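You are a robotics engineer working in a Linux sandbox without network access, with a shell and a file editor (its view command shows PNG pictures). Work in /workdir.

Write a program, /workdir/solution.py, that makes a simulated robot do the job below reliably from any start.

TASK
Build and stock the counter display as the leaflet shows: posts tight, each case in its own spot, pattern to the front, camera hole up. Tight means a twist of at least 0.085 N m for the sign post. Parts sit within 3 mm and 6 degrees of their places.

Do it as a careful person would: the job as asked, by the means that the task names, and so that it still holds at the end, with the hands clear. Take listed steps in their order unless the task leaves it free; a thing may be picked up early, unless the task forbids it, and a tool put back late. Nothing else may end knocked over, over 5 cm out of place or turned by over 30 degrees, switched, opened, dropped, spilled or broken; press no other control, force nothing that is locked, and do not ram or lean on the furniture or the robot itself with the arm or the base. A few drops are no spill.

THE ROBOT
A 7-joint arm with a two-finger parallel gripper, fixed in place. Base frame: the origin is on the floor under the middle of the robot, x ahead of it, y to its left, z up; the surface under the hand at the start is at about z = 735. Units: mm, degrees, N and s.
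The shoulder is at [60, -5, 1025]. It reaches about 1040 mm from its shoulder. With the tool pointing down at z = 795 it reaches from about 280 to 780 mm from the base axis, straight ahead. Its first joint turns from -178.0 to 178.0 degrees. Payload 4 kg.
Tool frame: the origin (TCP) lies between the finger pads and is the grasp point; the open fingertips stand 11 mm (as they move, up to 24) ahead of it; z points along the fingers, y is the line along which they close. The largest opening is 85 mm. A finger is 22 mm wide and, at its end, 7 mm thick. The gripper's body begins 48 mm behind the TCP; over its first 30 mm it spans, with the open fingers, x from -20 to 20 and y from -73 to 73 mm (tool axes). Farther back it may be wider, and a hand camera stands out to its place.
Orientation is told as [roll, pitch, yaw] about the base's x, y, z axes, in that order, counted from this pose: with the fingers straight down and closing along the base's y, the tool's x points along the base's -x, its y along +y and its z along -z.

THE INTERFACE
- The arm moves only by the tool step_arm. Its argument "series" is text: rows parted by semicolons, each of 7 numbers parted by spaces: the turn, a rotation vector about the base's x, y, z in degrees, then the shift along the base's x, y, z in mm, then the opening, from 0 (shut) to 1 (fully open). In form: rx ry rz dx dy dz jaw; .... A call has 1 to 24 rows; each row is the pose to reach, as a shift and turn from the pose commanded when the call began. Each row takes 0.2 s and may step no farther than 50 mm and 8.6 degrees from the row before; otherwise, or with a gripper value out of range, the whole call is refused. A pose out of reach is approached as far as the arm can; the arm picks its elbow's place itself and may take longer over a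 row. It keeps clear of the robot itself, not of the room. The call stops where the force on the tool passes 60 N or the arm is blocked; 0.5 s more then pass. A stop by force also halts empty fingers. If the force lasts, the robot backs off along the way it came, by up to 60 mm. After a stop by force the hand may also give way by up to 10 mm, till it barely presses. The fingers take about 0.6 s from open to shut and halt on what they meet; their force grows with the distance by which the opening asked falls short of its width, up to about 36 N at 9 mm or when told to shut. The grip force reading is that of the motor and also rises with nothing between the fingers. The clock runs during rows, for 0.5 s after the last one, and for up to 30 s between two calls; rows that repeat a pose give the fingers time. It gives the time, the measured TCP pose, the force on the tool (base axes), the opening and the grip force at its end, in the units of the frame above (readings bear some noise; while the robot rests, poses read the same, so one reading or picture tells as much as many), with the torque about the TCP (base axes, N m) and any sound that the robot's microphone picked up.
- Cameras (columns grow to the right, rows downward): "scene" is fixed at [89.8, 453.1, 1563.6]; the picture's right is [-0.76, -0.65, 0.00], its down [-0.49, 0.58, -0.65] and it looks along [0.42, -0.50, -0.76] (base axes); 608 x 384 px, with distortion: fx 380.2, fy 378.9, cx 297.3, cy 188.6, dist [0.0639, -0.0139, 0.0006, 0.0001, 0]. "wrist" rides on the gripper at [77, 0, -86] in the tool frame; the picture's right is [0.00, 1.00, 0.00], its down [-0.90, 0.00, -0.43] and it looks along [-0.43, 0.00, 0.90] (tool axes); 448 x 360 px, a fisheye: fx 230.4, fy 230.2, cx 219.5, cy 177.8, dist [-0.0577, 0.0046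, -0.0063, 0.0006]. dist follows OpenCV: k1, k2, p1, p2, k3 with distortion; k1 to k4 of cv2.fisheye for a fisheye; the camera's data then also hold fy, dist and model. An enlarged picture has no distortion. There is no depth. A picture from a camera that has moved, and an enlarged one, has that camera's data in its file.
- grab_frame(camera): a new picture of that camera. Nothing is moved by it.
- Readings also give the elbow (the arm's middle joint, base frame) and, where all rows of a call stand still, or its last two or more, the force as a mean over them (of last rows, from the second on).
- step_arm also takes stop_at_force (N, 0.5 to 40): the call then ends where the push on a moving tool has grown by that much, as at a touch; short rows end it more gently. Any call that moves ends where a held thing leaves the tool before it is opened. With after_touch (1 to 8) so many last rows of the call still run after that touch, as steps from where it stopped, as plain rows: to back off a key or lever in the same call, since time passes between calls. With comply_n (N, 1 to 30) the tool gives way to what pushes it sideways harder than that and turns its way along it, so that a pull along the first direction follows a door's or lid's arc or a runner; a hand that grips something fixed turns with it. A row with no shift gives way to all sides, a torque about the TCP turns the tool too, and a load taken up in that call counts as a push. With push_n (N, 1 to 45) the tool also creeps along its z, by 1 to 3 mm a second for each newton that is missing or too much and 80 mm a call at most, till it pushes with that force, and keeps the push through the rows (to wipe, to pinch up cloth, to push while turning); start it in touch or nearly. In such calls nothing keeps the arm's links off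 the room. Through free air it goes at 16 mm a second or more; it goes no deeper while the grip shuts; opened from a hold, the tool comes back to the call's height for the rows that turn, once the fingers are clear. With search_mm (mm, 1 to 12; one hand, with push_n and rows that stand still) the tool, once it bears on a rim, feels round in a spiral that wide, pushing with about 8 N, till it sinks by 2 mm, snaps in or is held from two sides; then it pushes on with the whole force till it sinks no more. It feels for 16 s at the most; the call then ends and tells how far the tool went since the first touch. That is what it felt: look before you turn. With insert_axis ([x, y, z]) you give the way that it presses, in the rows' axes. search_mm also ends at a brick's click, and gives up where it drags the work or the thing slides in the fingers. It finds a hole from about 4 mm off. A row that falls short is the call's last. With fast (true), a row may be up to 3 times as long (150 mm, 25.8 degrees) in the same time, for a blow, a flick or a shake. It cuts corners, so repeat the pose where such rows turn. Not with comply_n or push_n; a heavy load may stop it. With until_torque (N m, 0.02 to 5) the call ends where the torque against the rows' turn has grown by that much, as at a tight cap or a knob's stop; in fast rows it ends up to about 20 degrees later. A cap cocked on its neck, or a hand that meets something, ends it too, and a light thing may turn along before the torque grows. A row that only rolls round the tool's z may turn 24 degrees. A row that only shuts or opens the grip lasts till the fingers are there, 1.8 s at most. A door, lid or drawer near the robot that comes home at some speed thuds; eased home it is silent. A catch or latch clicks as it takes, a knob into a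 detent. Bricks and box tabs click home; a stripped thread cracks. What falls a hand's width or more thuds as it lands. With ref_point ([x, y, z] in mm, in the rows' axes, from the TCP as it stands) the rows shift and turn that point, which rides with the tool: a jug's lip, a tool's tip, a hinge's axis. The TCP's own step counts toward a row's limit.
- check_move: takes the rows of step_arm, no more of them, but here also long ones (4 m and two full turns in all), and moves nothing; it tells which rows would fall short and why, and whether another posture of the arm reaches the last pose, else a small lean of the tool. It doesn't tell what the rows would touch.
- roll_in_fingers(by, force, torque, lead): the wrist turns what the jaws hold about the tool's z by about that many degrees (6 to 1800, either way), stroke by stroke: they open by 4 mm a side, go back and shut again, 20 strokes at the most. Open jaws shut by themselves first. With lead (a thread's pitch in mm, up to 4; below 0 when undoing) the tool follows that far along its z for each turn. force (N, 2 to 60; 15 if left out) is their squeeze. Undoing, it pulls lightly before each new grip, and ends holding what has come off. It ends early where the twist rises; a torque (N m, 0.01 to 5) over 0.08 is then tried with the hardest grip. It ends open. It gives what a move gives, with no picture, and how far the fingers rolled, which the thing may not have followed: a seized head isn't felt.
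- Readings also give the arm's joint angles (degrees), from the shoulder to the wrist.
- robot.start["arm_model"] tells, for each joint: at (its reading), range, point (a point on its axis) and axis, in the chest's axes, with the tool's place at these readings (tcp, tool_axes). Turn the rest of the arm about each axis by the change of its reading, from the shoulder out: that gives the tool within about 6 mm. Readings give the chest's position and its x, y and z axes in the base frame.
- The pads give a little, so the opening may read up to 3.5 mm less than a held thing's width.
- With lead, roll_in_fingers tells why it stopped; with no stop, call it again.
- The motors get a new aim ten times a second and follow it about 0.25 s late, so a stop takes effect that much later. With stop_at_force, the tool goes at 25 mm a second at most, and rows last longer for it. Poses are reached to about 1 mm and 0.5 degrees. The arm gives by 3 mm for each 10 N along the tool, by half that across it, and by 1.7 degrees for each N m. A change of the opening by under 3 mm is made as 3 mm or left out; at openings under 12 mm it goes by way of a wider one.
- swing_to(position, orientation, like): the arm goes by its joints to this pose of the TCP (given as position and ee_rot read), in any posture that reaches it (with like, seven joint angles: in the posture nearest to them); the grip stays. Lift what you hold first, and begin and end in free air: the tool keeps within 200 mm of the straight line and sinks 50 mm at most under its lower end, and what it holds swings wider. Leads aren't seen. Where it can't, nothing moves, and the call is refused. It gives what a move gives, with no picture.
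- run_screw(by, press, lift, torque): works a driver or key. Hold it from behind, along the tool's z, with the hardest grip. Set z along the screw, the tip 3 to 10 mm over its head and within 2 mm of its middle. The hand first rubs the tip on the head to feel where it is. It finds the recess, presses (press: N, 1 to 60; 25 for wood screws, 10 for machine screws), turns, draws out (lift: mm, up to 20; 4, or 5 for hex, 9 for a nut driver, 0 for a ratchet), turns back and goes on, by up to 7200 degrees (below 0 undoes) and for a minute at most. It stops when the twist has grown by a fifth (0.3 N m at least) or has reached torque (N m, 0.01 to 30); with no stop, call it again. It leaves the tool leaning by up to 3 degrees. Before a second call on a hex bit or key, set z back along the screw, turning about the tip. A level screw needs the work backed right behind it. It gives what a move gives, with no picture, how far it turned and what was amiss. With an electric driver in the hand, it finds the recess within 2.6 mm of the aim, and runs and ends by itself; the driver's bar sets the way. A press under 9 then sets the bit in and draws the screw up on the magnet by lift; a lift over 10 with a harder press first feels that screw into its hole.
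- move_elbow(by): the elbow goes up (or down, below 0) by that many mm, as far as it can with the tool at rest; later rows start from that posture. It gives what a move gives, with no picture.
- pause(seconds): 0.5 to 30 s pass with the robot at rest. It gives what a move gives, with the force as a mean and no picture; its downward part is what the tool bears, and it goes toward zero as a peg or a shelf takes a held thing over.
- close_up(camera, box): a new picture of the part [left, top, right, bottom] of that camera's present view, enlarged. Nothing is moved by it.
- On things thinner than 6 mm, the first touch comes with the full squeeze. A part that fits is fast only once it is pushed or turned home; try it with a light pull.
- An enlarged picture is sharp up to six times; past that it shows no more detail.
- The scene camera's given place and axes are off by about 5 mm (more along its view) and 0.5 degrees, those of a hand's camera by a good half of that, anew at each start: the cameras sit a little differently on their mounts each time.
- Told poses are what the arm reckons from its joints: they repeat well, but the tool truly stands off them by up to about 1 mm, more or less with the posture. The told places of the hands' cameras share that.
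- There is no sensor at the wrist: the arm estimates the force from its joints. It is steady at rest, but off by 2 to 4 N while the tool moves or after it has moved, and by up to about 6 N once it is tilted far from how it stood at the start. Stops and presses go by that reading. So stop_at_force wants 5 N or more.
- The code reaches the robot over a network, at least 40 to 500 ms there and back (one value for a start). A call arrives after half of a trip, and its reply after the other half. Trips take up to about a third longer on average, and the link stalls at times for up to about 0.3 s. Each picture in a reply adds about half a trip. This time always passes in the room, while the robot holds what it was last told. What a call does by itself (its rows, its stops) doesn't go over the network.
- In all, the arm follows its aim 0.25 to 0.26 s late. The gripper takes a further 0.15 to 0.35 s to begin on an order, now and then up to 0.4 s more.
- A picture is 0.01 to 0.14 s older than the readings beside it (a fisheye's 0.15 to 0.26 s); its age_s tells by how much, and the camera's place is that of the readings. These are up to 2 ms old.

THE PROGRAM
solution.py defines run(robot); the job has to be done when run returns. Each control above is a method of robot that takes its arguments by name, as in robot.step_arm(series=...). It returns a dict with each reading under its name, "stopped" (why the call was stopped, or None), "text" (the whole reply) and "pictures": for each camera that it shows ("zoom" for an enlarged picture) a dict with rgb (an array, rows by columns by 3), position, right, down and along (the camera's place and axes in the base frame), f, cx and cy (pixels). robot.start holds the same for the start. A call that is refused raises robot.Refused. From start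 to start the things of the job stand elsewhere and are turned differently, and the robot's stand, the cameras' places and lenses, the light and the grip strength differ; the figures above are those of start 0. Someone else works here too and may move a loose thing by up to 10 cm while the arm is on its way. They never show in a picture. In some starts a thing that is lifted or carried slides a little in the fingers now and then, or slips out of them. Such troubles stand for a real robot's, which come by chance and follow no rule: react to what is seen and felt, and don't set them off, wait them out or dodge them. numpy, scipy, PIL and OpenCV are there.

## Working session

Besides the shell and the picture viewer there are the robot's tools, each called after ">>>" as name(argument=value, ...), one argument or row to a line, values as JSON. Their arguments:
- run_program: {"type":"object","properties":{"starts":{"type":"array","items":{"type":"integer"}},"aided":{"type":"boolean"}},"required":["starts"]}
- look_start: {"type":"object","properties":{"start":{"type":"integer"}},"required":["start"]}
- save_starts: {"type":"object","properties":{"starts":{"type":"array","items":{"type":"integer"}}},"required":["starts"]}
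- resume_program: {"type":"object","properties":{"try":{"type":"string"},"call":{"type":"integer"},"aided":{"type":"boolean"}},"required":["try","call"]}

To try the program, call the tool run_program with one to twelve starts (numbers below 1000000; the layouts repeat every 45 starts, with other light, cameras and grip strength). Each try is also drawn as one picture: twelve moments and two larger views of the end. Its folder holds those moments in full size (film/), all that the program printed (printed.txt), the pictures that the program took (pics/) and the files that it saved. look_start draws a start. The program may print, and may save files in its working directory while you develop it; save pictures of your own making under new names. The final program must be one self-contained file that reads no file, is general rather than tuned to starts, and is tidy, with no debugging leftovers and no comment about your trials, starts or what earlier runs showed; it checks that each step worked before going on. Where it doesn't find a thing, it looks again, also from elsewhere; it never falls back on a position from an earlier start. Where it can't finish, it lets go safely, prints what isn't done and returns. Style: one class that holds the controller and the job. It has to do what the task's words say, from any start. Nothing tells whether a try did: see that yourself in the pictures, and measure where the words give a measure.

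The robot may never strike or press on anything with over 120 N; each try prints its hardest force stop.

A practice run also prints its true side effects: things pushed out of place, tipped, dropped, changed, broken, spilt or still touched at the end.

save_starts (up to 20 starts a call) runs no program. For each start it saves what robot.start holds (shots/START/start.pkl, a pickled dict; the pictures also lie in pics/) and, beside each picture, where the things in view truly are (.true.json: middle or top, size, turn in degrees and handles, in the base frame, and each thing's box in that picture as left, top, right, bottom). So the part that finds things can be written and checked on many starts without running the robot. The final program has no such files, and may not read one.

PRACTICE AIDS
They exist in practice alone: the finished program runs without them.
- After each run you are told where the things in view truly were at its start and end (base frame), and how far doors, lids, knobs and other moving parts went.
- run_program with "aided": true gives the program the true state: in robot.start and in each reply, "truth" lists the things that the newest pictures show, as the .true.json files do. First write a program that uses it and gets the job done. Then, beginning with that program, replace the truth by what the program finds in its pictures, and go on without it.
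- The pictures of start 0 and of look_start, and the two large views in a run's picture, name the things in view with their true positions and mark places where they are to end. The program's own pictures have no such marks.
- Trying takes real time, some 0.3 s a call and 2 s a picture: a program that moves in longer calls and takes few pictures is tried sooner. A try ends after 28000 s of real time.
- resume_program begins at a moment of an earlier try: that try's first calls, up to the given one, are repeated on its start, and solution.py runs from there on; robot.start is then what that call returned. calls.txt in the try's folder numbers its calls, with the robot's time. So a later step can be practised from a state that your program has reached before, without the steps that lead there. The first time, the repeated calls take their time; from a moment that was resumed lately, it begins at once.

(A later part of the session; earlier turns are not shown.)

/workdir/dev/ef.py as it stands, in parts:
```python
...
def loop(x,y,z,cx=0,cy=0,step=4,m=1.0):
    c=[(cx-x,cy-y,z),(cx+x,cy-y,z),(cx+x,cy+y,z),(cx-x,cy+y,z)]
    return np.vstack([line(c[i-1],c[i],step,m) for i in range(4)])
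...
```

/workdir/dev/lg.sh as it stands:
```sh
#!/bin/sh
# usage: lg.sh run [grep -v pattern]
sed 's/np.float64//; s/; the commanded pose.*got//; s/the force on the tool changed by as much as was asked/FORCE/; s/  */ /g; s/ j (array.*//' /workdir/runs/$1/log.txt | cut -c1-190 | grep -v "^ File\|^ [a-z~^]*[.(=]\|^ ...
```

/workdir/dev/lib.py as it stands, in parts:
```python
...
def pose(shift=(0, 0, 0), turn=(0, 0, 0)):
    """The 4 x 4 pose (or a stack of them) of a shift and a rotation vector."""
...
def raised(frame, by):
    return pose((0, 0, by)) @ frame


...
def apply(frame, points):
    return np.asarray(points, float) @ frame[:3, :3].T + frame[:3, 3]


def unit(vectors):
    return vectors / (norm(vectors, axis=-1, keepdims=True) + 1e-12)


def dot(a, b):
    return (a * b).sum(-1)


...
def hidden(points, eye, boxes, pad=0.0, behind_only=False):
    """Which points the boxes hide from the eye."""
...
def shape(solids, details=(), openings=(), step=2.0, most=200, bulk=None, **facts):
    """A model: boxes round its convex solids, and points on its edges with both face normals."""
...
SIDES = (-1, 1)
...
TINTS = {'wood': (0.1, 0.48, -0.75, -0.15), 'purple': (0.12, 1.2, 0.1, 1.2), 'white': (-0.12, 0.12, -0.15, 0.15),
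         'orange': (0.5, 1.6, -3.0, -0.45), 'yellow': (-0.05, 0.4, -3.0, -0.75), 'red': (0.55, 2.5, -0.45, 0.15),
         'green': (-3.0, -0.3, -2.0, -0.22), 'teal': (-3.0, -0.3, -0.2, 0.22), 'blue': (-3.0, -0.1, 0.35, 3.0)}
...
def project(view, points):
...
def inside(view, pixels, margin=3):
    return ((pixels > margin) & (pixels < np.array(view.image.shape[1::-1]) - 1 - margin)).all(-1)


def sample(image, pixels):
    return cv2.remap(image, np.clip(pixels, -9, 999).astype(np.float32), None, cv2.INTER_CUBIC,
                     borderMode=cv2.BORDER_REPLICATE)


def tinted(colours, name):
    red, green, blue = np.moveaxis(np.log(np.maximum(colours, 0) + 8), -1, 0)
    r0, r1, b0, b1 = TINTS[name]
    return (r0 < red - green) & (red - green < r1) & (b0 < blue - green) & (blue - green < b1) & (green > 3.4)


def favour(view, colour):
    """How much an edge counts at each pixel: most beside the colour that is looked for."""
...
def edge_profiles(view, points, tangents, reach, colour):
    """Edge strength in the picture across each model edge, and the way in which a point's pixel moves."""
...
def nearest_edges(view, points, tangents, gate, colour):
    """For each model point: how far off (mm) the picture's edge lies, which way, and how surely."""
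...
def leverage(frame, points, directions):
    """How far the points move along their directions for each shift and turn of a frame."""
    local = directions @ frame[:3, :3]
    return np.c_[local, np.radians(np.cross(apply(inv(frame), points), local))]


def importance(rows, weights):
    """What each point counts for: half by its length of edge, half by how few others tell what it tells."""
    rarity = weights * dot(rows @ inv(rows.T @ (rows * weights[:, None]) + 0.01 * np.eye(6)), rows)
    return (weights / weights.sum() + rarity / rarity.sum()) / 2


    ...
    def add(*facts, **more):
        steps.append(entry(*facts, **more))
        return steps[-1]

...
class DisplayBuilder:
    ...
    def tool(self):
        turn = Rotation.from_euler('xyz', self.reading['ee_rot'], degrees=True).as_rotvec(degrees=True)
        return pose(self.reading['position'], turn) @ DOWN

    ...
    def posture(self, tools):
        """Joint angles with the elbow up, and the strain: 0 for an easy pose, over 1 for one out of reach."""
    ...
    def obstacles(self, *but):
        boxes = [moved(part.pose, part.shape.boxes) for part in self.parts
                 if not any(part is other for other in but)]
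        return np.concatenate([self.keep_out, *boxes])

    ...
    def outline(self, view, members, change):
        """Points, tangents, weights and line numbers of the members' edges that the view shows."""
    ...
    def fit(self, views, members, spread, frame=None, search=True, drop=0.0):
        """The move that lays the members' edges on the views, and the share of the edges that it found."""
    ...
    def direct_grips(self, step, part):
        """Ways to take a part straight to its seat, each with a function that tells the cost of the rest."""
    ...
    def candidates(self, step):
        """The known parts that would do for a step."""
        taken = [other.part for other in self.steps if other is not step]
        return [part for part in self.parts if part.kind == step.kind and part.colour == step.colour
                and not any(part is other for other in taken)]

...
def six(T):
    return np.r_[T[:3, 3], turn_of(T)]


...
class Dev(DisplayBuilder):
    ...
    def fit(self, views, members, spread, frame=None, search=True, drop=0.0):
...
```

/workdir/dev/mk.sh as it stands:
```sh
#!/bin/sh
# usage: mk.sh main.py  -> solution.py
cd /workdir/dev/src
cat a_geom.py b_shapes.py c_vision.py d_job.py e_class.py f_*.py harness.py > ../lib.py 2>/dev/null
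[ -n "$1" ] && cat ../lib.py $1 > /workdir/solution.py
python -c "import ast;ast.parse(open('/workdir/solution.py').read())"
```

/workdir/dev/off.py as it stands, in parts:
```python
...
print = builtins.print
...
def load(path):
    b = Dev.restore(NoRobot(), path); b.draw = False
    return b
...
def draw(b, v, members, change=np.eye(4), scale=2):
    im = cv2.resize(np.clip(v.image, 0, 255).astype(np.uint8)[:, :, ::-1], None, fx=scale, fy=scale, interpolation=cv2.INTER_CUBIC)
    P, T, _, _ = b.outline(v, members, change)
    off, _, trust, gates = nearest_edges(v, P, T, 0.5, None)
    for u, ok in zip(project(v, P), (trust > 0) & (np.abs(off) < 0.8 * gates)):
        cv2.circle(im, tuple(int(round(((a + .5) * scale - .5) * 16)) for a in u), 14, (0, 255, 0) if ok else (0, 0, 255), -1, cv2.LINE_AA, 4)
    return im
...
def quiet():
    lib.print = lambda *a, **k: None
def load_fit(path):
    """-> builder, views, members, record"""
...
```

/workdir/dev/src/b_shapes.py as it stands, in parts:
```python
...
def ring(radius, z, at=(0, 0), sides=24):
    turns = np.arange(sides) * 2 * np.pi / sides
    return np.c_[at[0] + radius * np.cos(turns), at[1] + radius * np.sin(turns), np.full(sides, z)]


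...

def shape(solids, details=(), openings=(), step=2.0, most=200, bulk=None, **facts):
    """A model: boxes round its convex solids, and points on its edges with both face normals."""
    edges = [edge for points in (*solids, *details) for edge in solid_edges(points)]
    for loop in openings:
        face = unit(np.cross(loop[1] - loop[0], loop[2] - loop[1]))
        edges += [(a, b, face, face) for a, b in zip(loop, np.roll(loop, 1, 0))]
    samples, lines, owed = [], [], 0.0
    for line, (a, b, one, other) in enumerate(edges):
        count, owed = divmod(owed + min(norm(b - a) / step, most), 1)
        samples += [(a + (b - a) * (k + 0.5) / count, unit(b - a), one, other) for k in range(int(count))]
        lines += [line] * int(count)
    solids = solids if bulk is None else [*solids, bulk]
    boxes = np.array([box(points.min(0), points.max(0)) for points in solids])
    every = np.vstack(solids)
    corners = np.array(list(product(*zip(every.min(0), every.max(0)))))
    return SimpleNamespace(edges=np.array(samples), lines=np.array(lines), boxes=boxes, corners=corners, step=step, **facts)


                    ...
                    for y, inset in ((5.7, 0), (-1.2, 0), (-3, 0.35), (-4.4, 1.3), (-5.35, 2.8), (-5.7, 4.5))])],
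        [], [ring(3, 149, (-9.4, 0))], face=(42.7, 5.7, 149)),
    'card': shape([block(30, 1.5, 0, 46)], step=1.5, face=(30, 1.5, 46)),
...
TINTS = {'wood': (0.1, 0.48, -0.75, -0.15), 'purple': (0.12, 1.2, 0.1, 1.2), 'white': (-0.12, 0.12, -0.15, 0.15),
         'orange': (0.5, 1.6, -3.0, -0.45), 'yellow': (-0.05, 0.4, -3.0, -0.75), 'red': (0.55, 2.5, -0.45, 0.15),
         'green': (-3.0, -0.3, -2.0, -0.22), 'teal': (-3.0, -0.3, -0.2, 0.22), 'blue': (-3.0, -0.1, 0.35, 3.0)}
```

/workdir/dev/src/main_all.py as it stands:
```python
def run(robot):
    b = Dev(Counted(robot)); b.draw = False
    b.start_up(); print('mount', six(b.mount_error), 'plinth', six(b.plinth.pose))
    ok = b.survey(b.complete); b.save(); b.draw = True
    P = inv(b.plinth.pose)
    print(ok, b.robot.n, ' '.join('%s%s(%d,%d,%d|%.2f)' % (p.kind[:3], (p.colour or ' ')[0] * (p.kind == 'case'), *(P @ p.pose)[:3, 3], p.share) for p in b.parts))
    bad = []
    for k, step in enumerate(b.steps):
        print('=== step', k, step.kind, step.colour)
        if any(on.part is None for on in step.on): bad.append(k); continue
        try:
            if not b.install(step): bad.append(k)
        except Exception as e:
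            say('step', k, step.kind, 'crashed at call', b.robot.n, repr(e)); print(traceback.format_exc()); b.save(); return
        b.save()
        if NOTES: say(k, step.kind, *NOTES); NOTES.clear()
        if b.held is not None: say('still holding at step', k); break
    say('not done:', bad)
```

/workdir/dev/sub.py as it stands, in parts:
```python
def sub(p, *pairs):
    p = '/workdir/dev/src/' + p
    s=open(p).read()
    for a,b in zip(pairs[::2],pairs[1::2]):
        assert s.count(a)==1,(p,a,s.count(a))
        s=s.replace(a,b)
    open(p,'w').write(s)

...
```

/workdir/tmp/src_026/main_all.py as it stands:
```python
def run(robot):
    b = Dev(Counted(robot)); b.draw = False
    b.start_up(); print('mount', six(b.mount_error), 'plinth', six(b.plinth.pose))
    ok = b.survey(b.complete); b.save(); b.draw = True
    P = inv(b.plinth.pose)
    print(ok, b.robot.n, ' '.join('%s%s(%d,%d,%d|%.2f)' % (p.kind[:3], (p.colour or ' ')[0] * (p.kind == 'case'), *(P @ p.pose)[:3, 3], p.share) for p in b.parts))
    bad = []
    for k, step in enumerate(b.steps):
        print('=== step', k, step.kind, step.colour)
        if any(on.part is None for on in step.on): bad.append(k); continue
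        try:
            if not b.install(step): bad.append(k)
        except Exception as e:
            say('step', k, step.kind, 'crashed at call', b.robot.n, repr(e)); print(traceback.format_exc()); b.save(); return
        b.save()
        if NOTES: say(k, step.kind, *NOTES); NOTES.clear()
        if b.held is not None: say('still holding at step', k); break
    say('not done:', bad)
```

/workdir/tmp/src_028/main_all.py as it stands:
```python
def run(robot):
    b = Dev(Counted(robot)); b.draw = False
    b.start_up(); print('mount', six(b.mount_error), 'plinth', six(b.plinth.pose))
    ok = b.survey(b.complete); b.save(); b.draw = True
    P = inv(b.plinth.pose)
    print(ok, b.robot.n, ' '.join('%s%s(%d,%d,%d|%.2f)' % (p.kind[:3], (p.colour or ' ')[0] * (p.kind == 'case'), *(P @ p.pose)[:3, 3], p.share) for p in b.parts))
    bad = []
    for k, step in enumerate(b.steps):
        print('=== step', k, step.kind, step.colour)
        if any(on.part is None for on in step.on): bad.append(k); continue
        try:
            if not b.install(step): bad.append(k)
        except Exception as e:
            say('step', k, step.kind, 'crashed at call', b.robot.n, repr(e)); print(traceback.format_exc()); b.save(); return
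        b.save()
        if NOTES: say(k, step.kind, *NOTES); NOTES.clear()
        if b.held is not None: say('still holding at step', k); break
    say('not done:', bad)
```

```bash
cd /workdir; cp -r dev/src tmp/src_029; ls runs | tail -12; ls runs/029_start9; ls dev tmp | head -100; cat dev/t10.py dev/t8.py dev/t9.py
```

```text
028_start1
028_start2
028_start3
028_start4
029_start11
029_start15
029_start2
029_start5
029_start6
029_start7
029_start8
029_start9
calls.txt
film
film.png
fits
log.txt
moves.txt
ov
pics
printed.txt
solution.py
st
dev:
__pycache__
e1.py
e2.py
e3.py
ef.py
ex.py
go.sh
he0.pkl
kin.py
lg.sh
lib.py
m1.py
m2.py
m3.py
m4.py
m5.py
mk.sh
off.py
p1.py
p2.py
p3.py
p4.py
p5.py
p6.py
p7.py
p8.py
src
sub.py
t1.py
t10.py
t11.py
t2.py
t3.py
t4.py
t5.py
t6.py
t7.py
t8.py
t9.py
tools.py

tmp:
a.png
b.png
m.png
mont.py
src_026
src_028
src_029
from off import *
quiet()
b, views, members, d = load_fit('/workdir/runs/029_start2/fits/493_236_case.pkl')
fr=d['frame']; p0=members[0].pose.copy(); ims=[]
for pitch in (0,1.5,3,4.5,6):
  for z in (0,4):
    members[0].pose=fr@pose((0,0,z),(0,pitch,0))@inv(fr)@p0
    ch,sh=b.fit(views,members,(1,.3,2,1,1,1),fr)
    print(pitch,z,'%.2f'%sh,six(inv(fr)@ch@members[0].pose@inv(p0)@fr))
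    if pitch==3 and z==0: ims=[draw(b,v,members,ch) for v in views]
cv2.imwrite('/workdir/tmp/m.png',cv2.resize(np.hstack(ims),None,fx=.75,fy=.75))
from off import *
import time
quiet()
ims=[]
for f in ('045_93_post','048_96_post','054_102_post'):
    b, views, members, d = load_fit(f'/workdir/runs/028_start1/fits/{f}.pkl')
    fr=d['frame']; p0=members[0].pose.copy()
    for drop in (0,10,20):
      for spread in ((5,0.3,10,2,8,0.4),(3,0.3,6,2.5,4,0.4)):
        members[0].pose=raised(p0,-drop)
        t=time.time(); ch,sh=b.fit(views,members,spread,fr)
        members[0].pose=ch@members[0].pose
        ch2,sh2=b.fit(views,members,np.array(spread)/2.5,fr)
        print(f,drop,spread,'%.2f %.2f'%(sh,sh2),six(inv(fr)@ch2@members[0].pose@inv(p0)@fr),'%.1fs'%(time.time()-t))
    ims.append(draw(b,views[0],members,ch2))
cv2.imwrite('/workdir/tmp/m.png',cv2.resize(np.hstack(ims[:2]),None,fx=.6,fy=.6))
from off import *
import time
quiet()
for upto in (130,180,240,300,360):
    b = last_state('028_start2',upto)
    step = next(s for s in b.steps if s.part is None)
    for part in b.candidates(step):
        t=time.time(); p=b.best_grip(step,part)
        print(step.kind, step.seat[:3,3], (inv(b.plinth.pose)@part.pose)[:2,3].round(), 'cost %.1f'%p.cost, p.parks, 'hold', coordinates(p.hold,0), six(inv(b.plinth.pose)@p.end@inv(p.hold)).round() if p.parks else six(p.end.end), '%.1fs'%(time.time()-t))
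part=b.candidates(step)[0]
for top in AXES:
    part.pose=b.plinth.pose@pose((-100,-150,-18),20*UP)@resting(part.shape,top)
    t=time.time(); p=b.best_grip(step,part)
    print(top,'cost %.1f'%p.cost, p.parks,'tool',coordinates(p.tool,0).round(), (coordinates(p.end,0).round(), (p.end@inv(p.hold))[2,:3].round()) if p.parks else '', '%.1fs'%(time.time()-t))
```

View /workdir/start0/pics/000_scene.png

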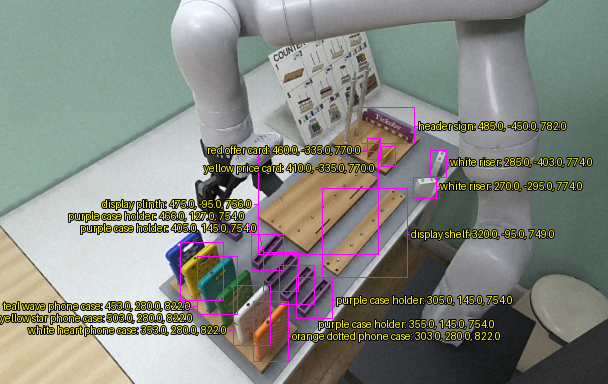

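```bash
cd /workdir/dev; ./mk.sh main_all.py; cat > t12.py <<'E'
from off import *
quiet()
import glob
for run in sorted(glob.glob('/workdir/runs/029_*')+glob.glob('/workdir/runs/028_*')):
    run=run.split('/')[-1]
    fs=sorted(int(os.path.basename(f)[:-4]) for f in glob.glob(f'/workdir/runs/{run}/st/*.pkl'))
    b=load(f'/workdir/runs/{run}/st/{fs[0]}.pkl')
    out=[]
    for step in b.steps[:2]:
        for part in b.candidates(step):
            plans=list(b.direct_grips(step,part))
            p=min(plans,key=lambda p:p.cost)
            c,_=p.rest()
            out.append('%.0f(st %.2f r %.0f)+%.0f'%(p.cost,b.posture(raised(p.tool,32))[1],norm((p.tool[:3,3]-b.shoulder)[:2]),c))
    print(run,*out)
E
python t12.py
```

```text
028_start1 0(st 0.00 r 582)+1 0(st 0.00 r 601)+1 0(st 0.00 r 582)+1 0(st 0.00 r 601)+1
028_start2 1(st 0.26 r 642)+1 20(st 1.00 r 665)+1 1(st 0.26 r 642)+0 20(st 1.00 r 665)+0
028_start3 0(st 0.00 r 627)+0 520(st 1.01 r 665)+0 0(st 0.00 r 627)+0 520(st 1.01 r 665)+0
028_start4 0(st 0.00 r 614)+1 2(st 0.28 r 642)+1 0(st 0.00 r 614)+0 2(st 0.28 r 642)+0
029_start11 0(st 0.00 r 485)+1 0(st 0.00 r 514)+1 0(st 0.00 r 485)+0 0(st 0.00 r 514)+0
029_start15 0(st 0.00 r 566)+0 0(st 0.00 r 606)+0 0(st 0.00 r 566)+1 0(st 0.00 r 606)+1
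029_start2 1(st 0.27 r 642)+1 520(st 1.00 r 665)+1 1(st 0.27 r 642)+0 520(st 1.00 r 665)+0
029_start5 0(st 0.00 r 579)+1 0(st 0.00 r 598)+1 0(st 0.00 r 579)+1 0(st 0.00 r 598)+1
029_start6 19(st 0.98 r 664)+0 565(st 1.80 r 689)+0 19(st 0.98 r 664)+0 565(st 1.80 r 689)+0
029_start7 0(st 0.00 r 605)+1 1(st 0.26 r 642)+1 0(st 0.00 r 605)+0 1(st 0.26 r 642)+0
029_start8 0(st 0.00 r 627)+1 2(st 0.35 r 645)+1 0(st 0.00 r 627)+1 2(st 0.35 r 645)+1
029_start9 0(st 0.00 r 520)+1 0(st 0.00 r 542)+1 0(st 0.00 r 520)+1 0(st 0.00 r 542)+1
```

```bash
cd /workdir; dev/lg.sh 029_start15 | grep -n "step 1[2-5]\|\[5[45][0-9]\]" | head -50; ls runs/029_start15/ov | grep "^55[01]" | head -30; cat tmp/mont.py
```

```text
372:=== step 12 case teal
401:=== step 13 case orange
431: [542] fit#301 case 0.84 d=[ 0.06 -0.09 0. -0.01 0. 0.36] -> [ 453.26 -143.19 860.22 8.46 -1.2 -89.17]
432: [543] fit#302 plinth+ 0.86 d=[ 0.03 0.13 -0.04 -0. 0.01 -0.01] -> [ 426.99 -145.43 757.23 0.01 0.01 -89.25]
433: [543] fit#303 holder 0.97 d=[-0.03 0.01 0. -0. 0. -0.03] -> [ 454.32 -143.85 827.31 0.01 0.01 -89.08]
434: [547] step_arm stopped: stopped in row 8: FORCE [439.3, -184.9, 1002.1] [0.3, -1.6, 0.2]
437: [551] fit#304 case 0.79 d=[ 0.05 0.01 -0.09 0.04 -0. -0.24] -> [ 451.83 -142.34 871.96 8.37 -0.49 -88.6 ]
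438: [551] fit#305 case 0.70 d=[ 0.12 0.02 0.34 -0.15 -0.99 -0.22] -> [ 451.3 -140.14 872.24 8.98 0.45 -88.57]
439: [551] fit#306 case 0.86 d=[ 1.55 0.01 11.49 -0.17 6.2 -0.07] -> [ 453.48 -158.91 856.6 3.51 -5.33 -89.1 ]
440: [552] fit#307 plinth+ 0.84 d=[-0.32 -0.14 -0.17 0. 0. 0.09] -> [ 426.85 -145.12 757.09 0.01 0. -89.16]
441: [552] fit#308 holder 1.00 d=[ 0.16 0.16 0. -0. 0. -0.48] -> [ 454.33 -143.63 827.18 0.01 0. -89.47]
443: [555] fit#309 case 0.63 d=[-0.02 -0.3 -0.23 1.17 -0. 0.1 ] -> [ 457.23 -142.42 872.1 9.44 -2.05 -88.84]
444: [555] fit#310 case 0.88 d=[ -1.84 -0.15 -10.39 0.11 -5.64 -0.13] -> [ 452.12 -127.33 886.68 12.85 3.28 -88.12]
445: [556] fit#311 plinth+ 0.82 d=[ 0.1 -0.05 0.03 -0. 0. -0.02] -> [ 426.8 -145.21 757.3 0. 0. -89.18]
446: [556] fit#312 holder 0.88 d=[ 0.27 -0.07 -0. -0. 0. -0.06] -> [ 454.22 -144.01 827.38 0. 0.01 -89.55]
551_304_case0.jpg
551_304_case1.jpg
551_305_case0.jpg
551_305_case1.jpg
551_306_case0.jpg
551_306_case1.jpg
import sys,cv2,numpy as np
def mont(files,out,cols=3,scale=1.0):
    ims=[cv2.imread(f) for f in files]
    h=max(i.shape[0] for i in ims);w=max(i.shape[1] for i in ims)
    rows=(len(ims)+cols-1)//cols
    M=np.zeros((rows*h,cols*w,3),np.uint8)
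    for k,i in enumerate(ims):
        i=i.copy()
        cv2.putText(i,files[k][-32:],(4,14),0,0.45,(0,255,255),1)
        M[k//cols*h:k//cols*h+i.shape[0],k%cols*w:k%cols*w+i.shape[1]]=i
    if scale!=1: M=cv2.resize(M,None,fx=scale,fy=scale,interpolation=cv2.INTER_AREA if scale<1 else cv2.INTER_CUBIC)
    cv2.imwrite(out,M)
if __name__=='__main__':
    mont(sys.argv[4:],sys.argv[1],int(sys.argv[2]),float(sys.argv[3]))
```

```bash
cd /workdir; python tmp/mont.py tmp/m.png 2 0.65 runs/029_start15/ov/551_304_case{0,1}.jpg runs/029_start15/ov/551_306_case{0,1}.jpg
```

```text
(no output)
```

View /workdir/tmp/m.png

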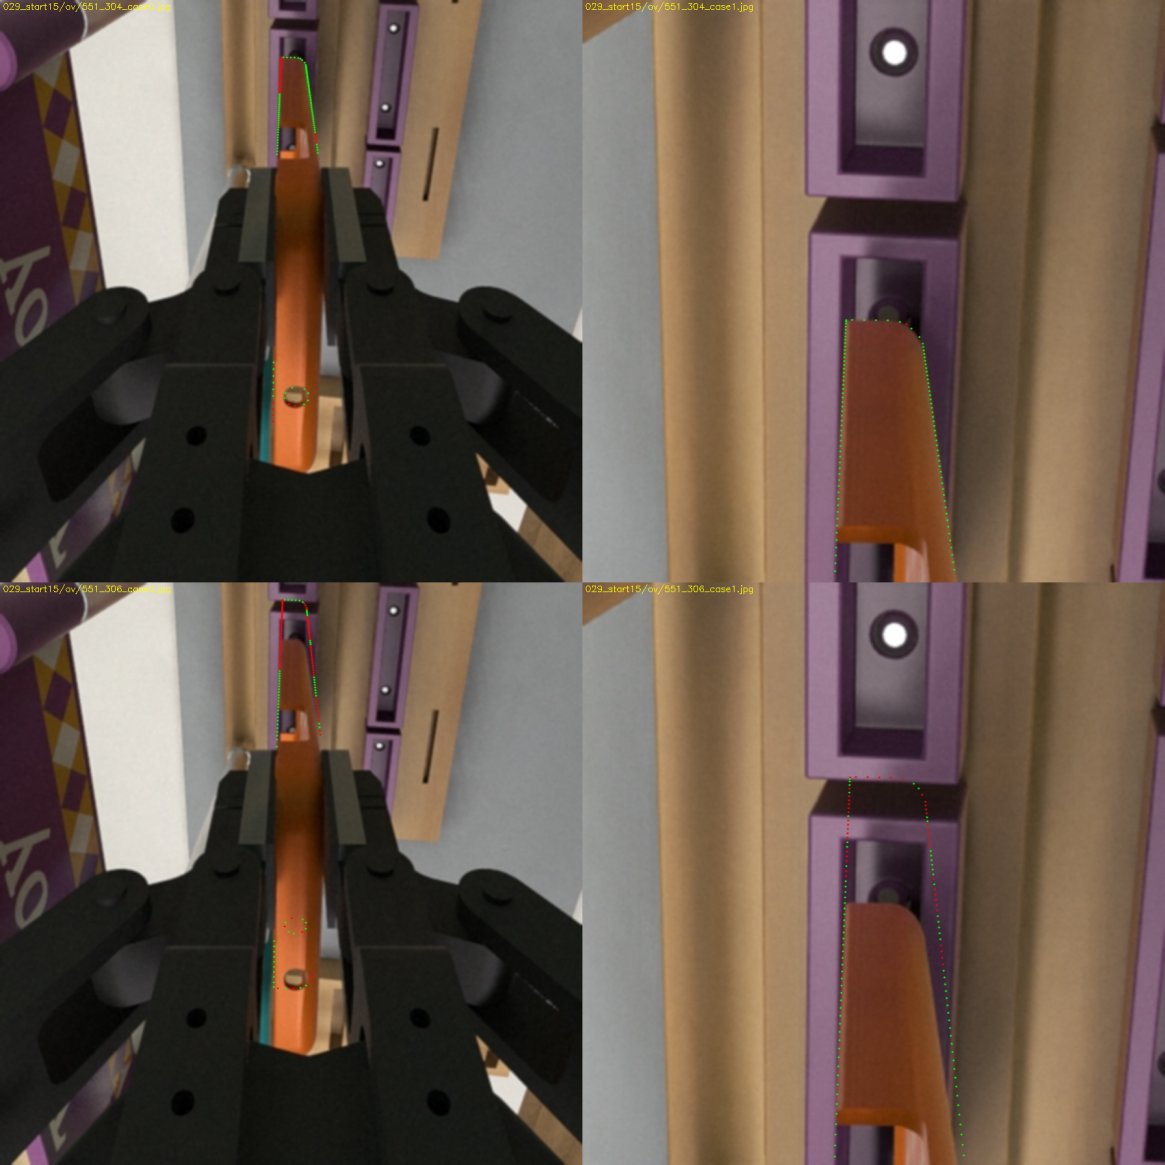

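```bash
cd /workdir; cat > dev/t13.py <<'E'
import re,glob,sys
for f in sorted(sum([glob.glob('/workdir/runs/%s_*/log.txt'%a) for a in sys.argv[1:]],[])):
    cur=None; out=[]
    for l in open(f):
        l=l.replace('np.float64','')
        if l.startswith('=== step'):
            cur=l.split()[2:]
            if cur[1]=='case': out.append('| %s:'%cur[0])
            held=False
        if cur and cur[1]=='case':
            if 'lined up' in l:
                v=[float(x) for x in re.search(r'end \[(.*?)\]',l).group(1).split()]
                tag='c%.0f,s%.0f'%(v[3],v[2]); held=True
                if tag not in out[-3:]: out.append(tag)
            if 'sank' in l and held: out.append(l.split()[2])
            if 'let go' in l: held=False
    print(f.split('/')[-2],*out)
E
python dev/t13.py 029 028
```

```text
028_start1
028_start2 | 12: c0,s3 0.0 | 13: c6,s8 1.3 | 14: c0,s3 0.0 | 15: 1.0 | 16: c6,s4 2.4 | 17:
028_start3 | 12: c0,s3 14.6 12.9 0.4 | 13: c6,s8 0.5 | 14: c0,s3 0.0 | 15: 0.3 | 16: c6,s4 3.2 | 17: c0,s3 -0.2
028_start4 | 12: c0,s3 1.1 | 13: c6,s8 0.3 | 14: c0,s3 0.4 | 15: 1.3 | 16: c6,s4 2.4 | 17: c0,s3 0.5
029_start11 | 12: c0,s3 0.1 | 13: c6,s8 -0.1 | 14: c0,s3 -0.9 | 15: 0.8 | 16: c6,s4 0.5 | 17: c0,s3 -0.2
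029_start15 | 12: c0,s3 16.4 -0.0 | 13: c6,s8 10.2 12.0 11.6
029_start2 | 12: c0,s3 -0.3 | 13: 0.3 | 14:
029_start5 | 12: c0,s3 11.1 -0.2 | 13: c6,s8 0.4 | 14: c0,s3 -0.6 | 15: 1.2 | 16: c6,s4 0.1 | 17: c0,s3 -0.7
029_start6 | 12: c0,s3 0.2 | 13: -0.4 | 14: c0,s3 13.0 -0.1 | 15: c0,s3 0.2 | 16: c6,s4 0.5 | 17: c0,s3 0.1
029_start7 | 12: c0,s3 0.6 | 13: c6,s8 -0.0 | 14: c0,s3 -0.5 | 15: c2,s4 0.3 | 16: c6,s4 0.1 | 17: c0,s3 -0.6
029_start8 | 12: c0,s3 0.0 | 13: c6,s8 0.8 | 14: c0,s3 -0.2 | 15: 0.7 | 16: c6,s4 0.3 | 17: c0,s3 -0.1
029_start9 | 12: c0,s3 -0.0 | 13: c6,s8 9.8 7.2 | 14: c0,s3 10.8 -0.6 | 15: c0,s3 0.9 | 16: c6,s4 17.0 c6,s8 14.1 14.7 14.0 c6,s8 14.1 13.7 14.1 c6,s4 17.8 c6,s8 13.7 c6,s4 17.6 17.8 18.2 c6,s8 14.6 c6,s4 18.0 18.5 c6,s8 13.8 13.8 c6,s4 18.5 c6,s8 14.3 14.8 14.6 c6,s8 14.7 15.0 14.7 c6,s8 14.3 14.1 13.7 c6,s8 14.6 13.7 13.9 c6,s8 13.9 14.0 14.5 c6,s8 14.0
```

```bash
cd /workdir/dev; cat > t14.py <<'E'
from off import *
import collections
quiet()
def shares(b, views, members, change):
    R=[]
    for view in views:
        P,T,W,_=b.outline(view,members,change)
        if len(P)<=12: continue
        off,dirs,trust,gates=nearest_edges(view,P,T,0.5,members[0].colour)
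        near=sample(favour(view,members[0].colour),project(view,P)[None])[0]>0.6
        R.append((leverage(change@members[0].pose,P,dirs),W,(trust>0)&(np.abs(off)<0.8*gates),near))
    if not R: return 0,0
    rows,W,ok,near=map(np.concatenate,zip(*R))
    c=importance(rows,W)
    return c@ok,c@(ok&near)
S=collections.defaultdict(list)
for run in sys.argv[1:]:
  for f in sorted(glob.glob(f'/workdir/runs/{run}/fits/*.pkl')):
    d=pickle.load(open(f,'rb'))
    m=d['members']
    if len(m)>1 or m[0]['colour'] in (None,'wood') or d['share']<0.6: continue
    b,views,members,d=load_fit(f)
    a,c=shares(b,views,members,d['change'])
    S[m[0]['kind'],m[0]['colour']].append((a,c))
    if a-c>0.1: print(f.split('/')[-3],f.split('/')[-1],m[0]['colour'],'held'*d['held'],'%.2f %.2f %.2f'%(d['share'],a,c))
for k,v in S.items():
    v=np.array(v); print(k,len(v),np.percentile(v[:,0],[10,50]),np.percentile(v[:,0]-v[:,1],[50,90,100]))
E
(python t14.py 029_start15 029_start9 029_start2 029_start5 > ../tmp/o1.txt &) ; python t14.py 029_start6 029_start7 029_start8 029_start11 > ../tmp/o2.txt; sleep 20; grep -c start ../tmp/o1.txt ../tmp/o2.txt; grep -v start ../tmp/o1.txt ../tmp/o2.txt -h; grep -h start ../tmp/o?.txt | awk '{print $1,substr($2,index($2,"_c")+index($2,"_h")+index($2,"_s")+index($2,"_r")),$3,($4=="held")}' | sort | uniq -c
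```

```text
../tmp/o1.txt:341
../tmp/o2.txt:213
('riser', 'white') 44 [0.89 0.95] [0.   0.41 0.48]
('holder', 'purple') 261 [0.8  0.94] [0.07 0.21 0.44]
('sign', 'purple') 14 [0.78 0.87] [0.   0.04 0.05]
('case', 'teal') 33 [0.75 0.82] [0.21 0.25 0.29]
('case', 'orange') 45 [0.62 0.77] [0.33 0.54 0.61]
('case', 'blue') 124 [0.68 0.82] [0.6  0.68 0.72]
('case', 'yellow') 32 [0.62 0.75] [0.18 0.24 0.31]
('case', 'white') 8 [0.83 0.84] [0.04 0.14 0.17]
('case', 'green') 5 [0.74 0.86] [0.13 0.19 0.19]
('card', 'yellow') 4 [0.95 0.97] [0.1  0.2  0.21]
('card', 'red') 4 [0.98 0.99] [0.02 0.11 0.14]
('riser', 'white') 48 [0.91 0.95] [0.   0.2  0.27]
('holder', 'purple') 217 [0.86 0.94] [0.08 0.21 0.4 ]
('case', 'teal') 21 [0.73 0.86] [0.14 0.26 0.38]
('case', 'orange') 24 [0.73 0.81] [0.29 0.57 0.61]
('case', 'yellow') 32 [0.72 0.82] [0.32 0.42 0.6 ]
('case', 'white') 17 [0.83 0.89] [0.03 0.08 0.1 ]
('case', 'blue') 40 [0.69 0.78] [0.35 0.64 0.67]
('case', 'green') 35 [0.63 0.8 ] [0.09 0.2  0.31]
('card', 'yellow') 16 [0.9  0.98] [0.09 0.29 0.52]
('card', 'red') 16 [0.96 0.97] [0.01 0.11 0.2 ]
('sign', 'purple') 18 [0.76 0.86] [0.   0.04 0.06]
      1 029_start11 _card.pkl red 0
      1 029_start11 _card.pkl yellow 1
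      5 029_start11 _case.pkl blue 0
      3 029_start11 _case.pkl blue 1
      1 029_start11 _case.pkl green 0
      3 029_start11 _case.pkl green 1
      3 029_start11 _case.pkl orange 0
      2 029_start11 _case.pkl orange 1
      1 029_start11 _case.pkl teal 0
      2 029_start11 _case.pkl teal 1
      2 029_start11 _case.pkl yellow 1
     20 029_start11 _holder.pkl purple 0
      6 029_start11 _holder.pkl purple 1
      1 029_start11 _riser.pkl white 0
      2 029_start11 _riser.pkl white 1
      1 029_start15 _case.pkl orange 0
     11 029_start15 _case.pkl orange 1
      1 029_start15 _case.pkl teal 0
      4 029_start15 _case.pkl teal 1
     27 029_start15 _holder.pkl purple 0
      4 029_start15 _holder.pkl purple 1
      2 029_start15 _riser.pkl white 0
      4 029_start15 _riser.pkl white 1
      2 029_start2 _case.pkl orange 0
     12 029_start2 _case.pkl orange 1
      1 029_start2 _case.pkl teal 0
      7 029_start2 _case.pkl teal 1
      1 029_start2 _case.pkl yellow 0
      3 029_start2 _case.pkl yellow 1
     12 029_start2 _holder.pkl purple 0
      2 029_start2 _holder.pkl purple 1
      1 029_start5 _card.pkl red 0
      2 029_start5 _card.pkl yellow 1
      5 029_start5 _case.pkl blue 0
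      2 029_start5 _case.pkl blue 1
      1 029_start5 _case.pkl green 0
      2 029_start5 _case.pkl green 1
      4 029_start5 _case.pkl orange 0
      7 029_start5 _case.pkl orange 1
      1 029_start5 _case.pkl teal 0
      4 029_start5 _case.pkl teal 1
      2 029_start5 _case.pkl yellow 1
     15 029_start5 _holder.pkl purple 0
      4 029_start5 _holder.pkl purple 1
      1 029_start5 _riser.pkl white 0
      2 029_start5 _riser.pkl white 1
      1 029_start6 _card.pkl red 1
      2 029_start6 _card.pkl yellow 1
      5 029_start6 _case.pkl blue 0
      2 029_start6 _case.pkl blue 1
      4 029_start6 _case.pkl green 1
      3 029_start6 _case.pkl orange 0
      2 029_start6 _case.pkl orange 1
      1 029_start6 _case.pkl teal 0
      2 029_start6 _case.pkl teal 1
      3 029_start6 _case.pkl yellow 0
     14 029_start6 _case.pkl yellow 1
     17 029_start6 _holder.pkl purple 0
      6 029_start6 _holder.pkl purple 1
      1 029_start6 _riser.pkl white 0
      1 029_start7 _card.pkl red 0
      2 029_start7 _card.pkl yellow 1
      7 029_start7 _case.pkl blue 0
     10 029_start7 _case.pkl blue 1
      4 029_start7 _case.pkl green 1
      3 029_start7 _case.pkl orange 0
      2 029_start7 _case.pkl orange 1
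      1 029_start7 _case.pkl teal 0
      3 029_start7 _case.pkl teal 1
      1 029_start7 _case.pkl yellow 0
      2 029_start7 _case.pkl yellow 1
     16 029_start7 _holder.pkl purple 0
      6 029_start7 _holder.pkl purple 1
      2 029_start7 _riser.pkl white 0
      2 029_start7 _riser.pkl white 1
      2 029_start8 _card.pkl yellow 1
      5 029_start8 _case.pkl blue 0
      3 029_start8 _case.pkl blue 1
      2 029_start8 _case.pkl green 1
      3 029_start8 _case.pkl orange 0
      2 029_start8 _case.pkl orange 1
      1 029_start8 _case.pkl teal 0
      2 029_start8 _case.pkl teal 1
      2 029_start8 _case.pkl yellow 1
     10 029_start8 _holder.pkl purple 0
      2 029_start8 _holder.pkl purple 1
      1 029_start8 _riser.pkl white 0
      1 029_start9 _case.pkl blue 0
    116 029_start9 _case.pkl blue 1
      2 029_start9 _case.pkl orange 0
      4 029_start9 _case.pkl orange 1
      1 029_start9 _case.pkl teal 0
      7 029_start9 _case.pkl teal 1
      1 029_start9 _case.pkl white 0
      1 029_start9 _case.pkl white 1
     18 029_start9 _case.pkl yellow 1
     37 029_start9 _holder.pkl purple 0
      3 029_start9 _holder.pkl purple 1
      1 029_start9 _riser.pkl white 0
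      2 029_start9 _riser.pkl white 1
```

```bash
cd /workdir/dev; cat > t15.py <<'E'
from off import *
import collections
quiet()
S=collections.defaultdict(list)
for run in sys.argv[2:]:
  for f in sorted(glob.glob(f'/workdir/runs/{run}/fits/*.pkl')):
    d=pickle.load(open(f,'rb'))
    m=d['members']
    if len(m)>1 or m[0]['colour'] in (None,'wood') or d['share']<0.8: continue
    if m[0]['kind']=='holder' and hash(f)%4: continue
    b,views,members,d=load_fit(f)
    part=members[0]; fr=d['change']@part.pose
    x,y,z=part.shape.face
    if part.kind=='case':
        L=[((s*42.7,1.5,h),(s,0,0)) for s in SIDES for h in range(15,95,5)]+[((a,1.5,149),(0,0,1)) for a in (-30,-25,-20,0,5,10,20,25,30)]
    elif part.kind=='holder':
        L=[((a,s*9.3,26),(0,0,1)) for s in SIDES for a in range(-40,41,10)]+[((s*x,a,h),(s,0,0)) for s in SIDES for a in (-6,0,6) for h in (5,13,20)]+[((a,s*y,h),(0,s,0)) for s in SIDES for a in (-30,0,30) for h in (5,13,20)]
    else:
        L=[((a*x,0,z),(0,0,1)) for a in (-.8,0,.8)]+[((s*x,0,h*z),(s,0,0)) for s in SIDES for h in (.2,.5,.8)]+[((a*x,s*y,h*z),(0,s,0)) for s in SIDES for a in (-.9,.9) for h in (.1,.5,.9)]
    L=np.array(L,float); P=apply(fr,L[:,0]); N=L[:,1]@fr[:3,:3].T
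    for v in views:
        eye=v.camera[:3,3]
        ok=(dot(unit(eye-P),N)>0.12)&inside(v,project(v,P),3)&~hidden(P,eye,v.hand,1.0)&~hidden(P,eye,b.obstacles(part)[1:],0)
        if ok.any(): S[part.kind,part.colour]+=list(sample(v.image,project(v,P[ok])[None])[0])
pickle.dump(dict(S),open(sys.argv[1],'wb'))
E
(python t15.py ../tmp/c1.pkl 029_start15 029_start9 029_start2 029_start5 028_start3 &) ; python t15.py ../tmp/c2.pkl 029_start6 029_start7 029_start8 029_start11 028_start4; sleep 15
cat > t16.py <<'E'
from off import *
import matplotlib; matplotlib.use('Agg'); import matplotlib.pyplot as plt
E
python -c "import matplotlib" 2>&1; cat > t16.py <<'E'
from off import *
S={}
for f in ('c1','c2'):
    for k,v in pickle.load(open(f'../tmp/{f}.pkl','rb')).items(): S.setdefault(k,[]).extend(v)
im=np.full((700,900,3),90,np.uint8)
def px(r,b): return int(450+r*190),int(300-b*150)
for k,v in S.items():
    v=np.array(v); L=np.log(np.maximum(v,0)+8); r,b=L[:,0]-L[:,1],L[:,2]-L[:,1]
    print(k,len(v),'ok %.2f'%tinted(v,k[1]).mean(),'r',np.percentile(r,[3,15,50,85,97]),'b',np.percentile(b,[3,15,50,85,97]),'G',np.percentile(v[:,1],[3,15,50]).round(),'max',np.percentile(v.max(1),[3,15,50]).round())
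    for c,a,d in zip(v,r,b): cv2.circle(im,px(a,d),1,tuple(int(q) for q in np.clip(c[::-1]*230/c.max(),0,255)),-1)
for n,(r0,r1,b0,b1) in TINTS.items(): cv2.rectangle(im,px(r0,b0),px(r1,b1),(0,0,0),1)
cv2.imwrite('../tmp/m.png',im)
E
python t16.py
```

```text
Traceback (most recent call last):
  File "<string>", line 1, in <module>
    import matplotlib
ModuleNotFoundError: No module named 'matplotlib'
('riser', 'white') 1257 ok 0.89 r [-0.1  -0.05  0.01  0.06  0.11] b [-0.18 -0.13 -0.07 -0.01  0.03] G [ 57.  81. 117.] max [ 57.  83. 121.]
('holder', 'purple') 5050 ok 0.84 r [0.11 0.17 0.3  0.42 0.48] b [0.   0.12 0.22 0.33 0.41] G [24. 39. 69.] max [38. 54. 99.]
('sign', 'purple') 112 ok 0.77 r [0.07 0.16 0.39 0.47 0.5 ] b [0.01 0.11 0.33 0.42 0.46] G [13. 17. 50.] max [17. 21. 81.]
('case', 'teal') 2324 ok 0.99 r [-1.2  -0.96 -0.7  -0.57 -0.38] b [-0.05 -0.01  0.03  0.07  0.09] G [61. 69. 95.] max [65. 73. 97.]
('case', 'orange') 1791 ok 0.46 r [0.5  0.59 0.64 0.67 0.71] b [-0.81 -0.64 -0.44 -0.3  -0.19] G [39. 43. 51.] max [ 84.  90. 104.]
('case', 'blue') 5640 ok 0.23 r [-0.28 -0.23  0.06  0.17  0.29] b [0.26 0.3  0.39 0.56 0.64] G [29. 33. 39.] max [48. 53. 58.]
('case', 'yellow') 1566 ok 0.98 r [0.11 0.16 0.19 0.23 0.27] b [-1.28 -1.14 -1.   -0.89 -0.78] G [71. 79. 90.] max [ 89.  99. 112.]
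('case', 'white') 1287 ok 0.94 r [-0.03  0.    0.04  0.08  0.13] b [-0.09 -0.06 -0.02  0.02  0.04] G [104. 131. 147.] max [114. 137. 159.]
('case', 'green') 1538 ok 0.97 r [-0.69 -0.63 -0.56 -0.48 -0.25] b [-0.78 -0.71 -0.58 -0.43 -0.31] G [47. 50. 57.] max [47. 50. 57.]
('card', 'yellow') 269 ok 0.74 r [0.08 0.12 0.17 0.22 0.27] b [-1.22 -1.04 -0.88 -0.68 -0.57] G [ 56.  78. 102.] max [ 65.  94. 125.]
('card', 'red') 314 ok 0.89 r [0.53 0.63 0.87 0.93 1.  ] b [-0.45 -0.35 -0.14 -0.07 -0.01] G [27. 36. 49.] max [ 61.  88. 115.]
```

View /workdir/tmp/m.png

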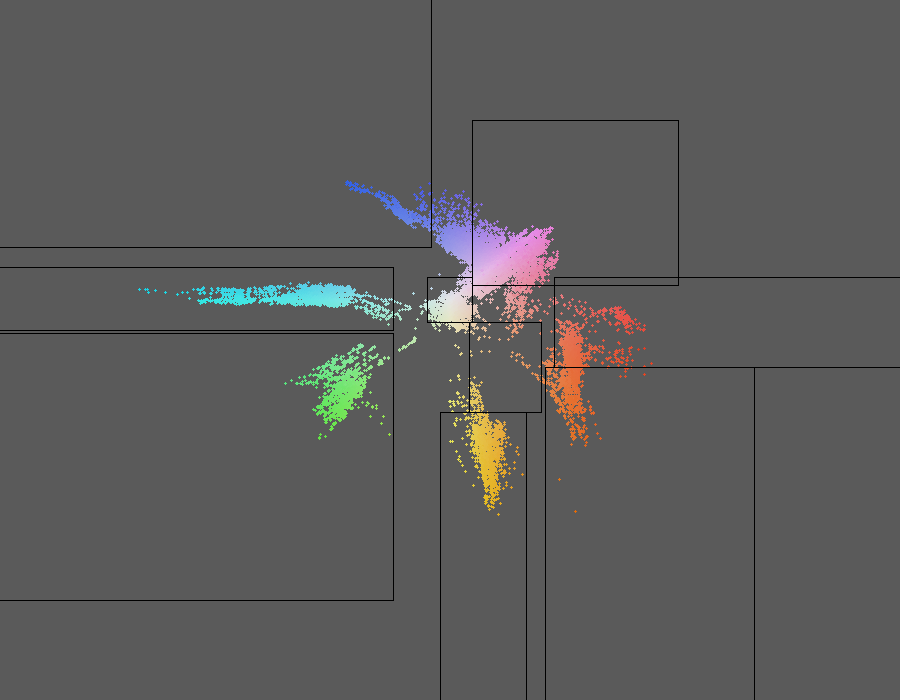

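```bash
cd /workdir/dev; python - <<'E'
from sub import *
sub('b_shapes.py',
"def shape(solids, details=(), openings=(), step=2.0, most=200, bulk=None, **facts):\n",
"""def notch(x, low, high):
    \"\"\"The cut for the buttons in a side of a case, which is open to the back.\"\"\"
    return np.array([(x, -2, low), (x, 5.7, low), (x, 5.7, high), (x, -2, high)])[::int(np.sign(x))]


def shape(solids, details=(), openings=(), notches=(), step=2.0, most=200, bulk=None, **facts):
""",
"""    for loop in openings:
        face = unit(np.cross(loop[1] - loop[0], loop[2] - loop[1]))
        edges += [(a, b, face, face) for a, b in zip(loop, np.roll(loop, 1, 0))]
""",
"""    for loop in (*openings, *notches):
        face = unit(np.cross(loop[1] - loop[0], loop[2] - loop[1]))
        edges += [(a, b, face, face) for a, b in zip(loop, np.roll(loop, 1, 0))]
""",
"""    solids = solids if bulk is None else [*solids, bulk]
""",
"""    samples, lines = np.array(samples), np.array(lines)
    for x, _, z in (loop.T for loop in notches):
        points = samples[:, 0]
        cut = (np.abs(points[:, :2] - (x[0], 5.7)).max(1) < 0.1) & (z.min() < points[:, 2]) & (points[:, 2] < z.max())
        samples, lines = samples[~cut], lines[~cut]
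    solids = solids if bulk is None else [*solids, bulk]
""",
"edges=np.array(samples), lines=np.array(lines),", "edges=samples, lines=lines,",
"[], [ring(3, 149, (-9.4, 0))], face", "[], [ring(3, 149, (-9.4, 0))], [notch(-42.7, 108.5, 127), notch(42.7, 98.5, 125)], face",
"'orange': (0.5, 1.6, -3.0, -0.45)", "'orange': (0.5, 1.6, -3.0, -0.17)",
"'blue': (-3.0, -0.1, 0.35, 3.0)", "'blue': (-3.0, 0.1, 0.28, 3.0)")
E
./mk.sh main_all.py; cat > t17.py <<'E'
from off import *
quiet()
ims=[]
for f in ('029_start15/fits/551_304_case','029_start2/fits/493_236_case'):
    b, views, members, d = load_fit(f'/workdir/runs/{f}.pkl')
    fr=d['frame']; p0=members[0].pose.copy()
    for sp in ((1,.3,3,2,.1,2),(2,.3,5,2,3,2),(5,.3,10,2,8,2)):
        ch,sh=b.fit(views,members,sp,fr); print(f,sp,'%.2f'%sh,six(inv(fr)@ch@fr))
        if sp[0]==2: ims.append(draw(b,views[0],members,ch,3)[60:660,480:880])
cv2.imwrite('/workdir/tmp/m.png',np.hstack(ims))
E
python t17.py
```

```text
029_start15/fits/551_304_case (1, 0.3, 3, 2, 0.1, 2) 0.79 [-0.16  0.16  0.43  0.06 -0.01 -0.38]
029_start15/fits/551_304_case (2, 0.3, 5, 2, 3, 2) 0.79 [-0.01  0.14  0.2  -0.   -0.09  0.14]
029_start15/fits/551_304_case (5, 0.3, 10, 2, 8, 2) 0.86 [ 1.56  0.01 11.53 -0.23  6.14 -0.1 ]
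029_start2/fits/493_236_case (1, 0.3, 3, 2, 0.1, 2) 0.60 [0.61 0.15 2.43 0.09 0.01 0.29]
029_start2/fits/493_236_case (2, 0.3, 5, 2, 3, 2) 0.62 [-0.24  0.04  4.28  0.51 -2.01  0.26]
029_start2/fits/493_236_case (5, 0.3, 10, 2, 8, 2) 0.53 [ -4.92  -0.09  19.86   1.4  -12.3    0.69]
```

View /workdir/tmp/m.png

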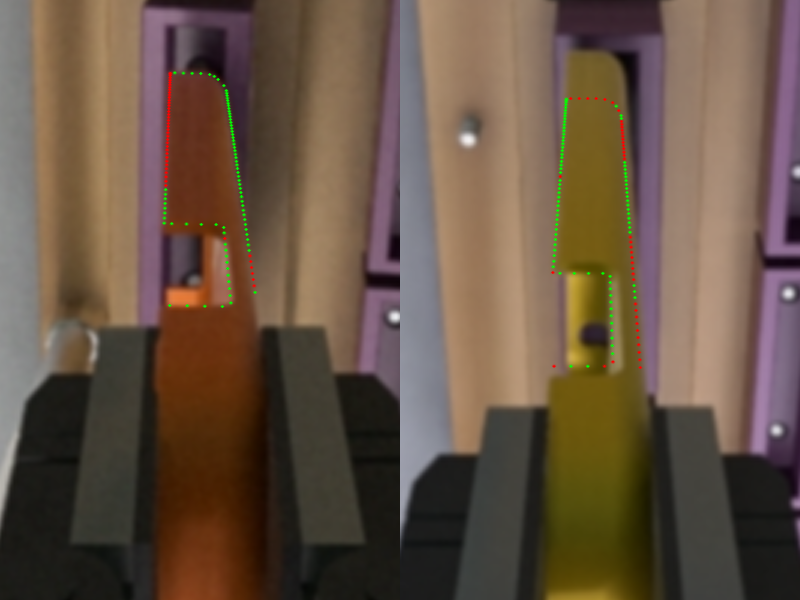

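```bash
cd /workdir/dev; cat > t18.py <<'E'
from off import *
quiet()
def data(b, views, members, change, fr):
    R=[]
    for view in views:
        P,T,W,_=b.outline(view,members,change)
        if len(P)<=12: continue
        col=members[0].colour
        scale = view.focal[0] / norm(P - view.camera[:3, 3], axis=1)
        gates = np.maximum(0.5 * scale, 1.3)
        peaks, offsets, slope = edge_profiles(view, P, T, int(gates.max() * 1.5) + 1, col)
        raw,_,_ = edge_profiles(view, P, T, int(gates.max() * 1.5) + 1, None)
        votes = np.sqrt(peaks) * np.exp(-(offsets / gates[:, None]) ** 2) * (np.abs(offsets) < 1.5 * gates[:, None])
        best = np.arange(len(P)), votes.argmax(1)
        ok=votes[best]>0
        R.append((leverage(change@fr,P,unit(slope)),W,raw[best]*ok,peaks[best]*ok,np.abs(offsets[best])/gates))
    if not R: return None
    rows,W,raw,pk,off=map(np.concatenate,zip(*R))
    return np.c_[importance(rows,W),W/W.sum(),raw,pk,off].astype(np.float32)
out=[]
for run in sys.argv[2:]:
  seen=set()
  for f in sorted(glob.glob(f'/workdir/runs/{run}/fits/*.pkl'),key=lambda f:int(os.path.basename(f).split('_')[1])):
    d=pickle.load(open(f,'rb')); m=d['members']
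    key=(m[0]['kind'],m[0]['colour'],len(d['views']))
    if not d['held'] or d['share']<0.72 or key in seen or d['spread'][4]>1: continue
    seen.add(key)
    b,views,members,d=load_fit(f)
    fr=d['frame']; p0=d['change']@members[0].pose; sp=list(d['spread']); sp[2]=2.5; sp[4]=1.2
    L=[]
    for z,pitch in ((0,0),(0,3),(0,-3),(7,0),(7,4),(12,6),(-6,-3),(12,0)):
        members[0].pose=fr@pose((0,0,z),(0,pitch,0))@inv(fr)@p0
        ch,sh=b.fit(views,members,sp,fr)
        c=members[0].shape.corners
        dev=np.abs(apply(ch@members[0].pose,c)-apply(p0,c)).max()
        D=data(b,views,members,ch,fr)
        if D is not None: L.append((dev,sh,D))
    out.append((run,os.path.basename(f),key,L))
pickle.dump(out,open(sys.argv[1],'wb'))
E
(OMP_NUM_THREADS=1 python t18.py ../tmp/d1.pkl 029_start15 029_start9 029_start2 029_start5 &) ; time OMP_NUM_THREADS=1 python t18.py ../tmp/d2.pkl 029_start6 029_start7 029_start8 029_start11; sleep 10; ls -la ../tmp/d?.pkl
```

```text
-rw-r--r-- 1 agent agent 3658829 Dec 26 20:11 ../tmp/d1.pkl
-rw-r--r-- 1 agent agent 5162011 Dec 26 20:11 ../tmp/d2.pkl
real	0m52.993s
user	0m52.206s
sys	0m0.538s
```

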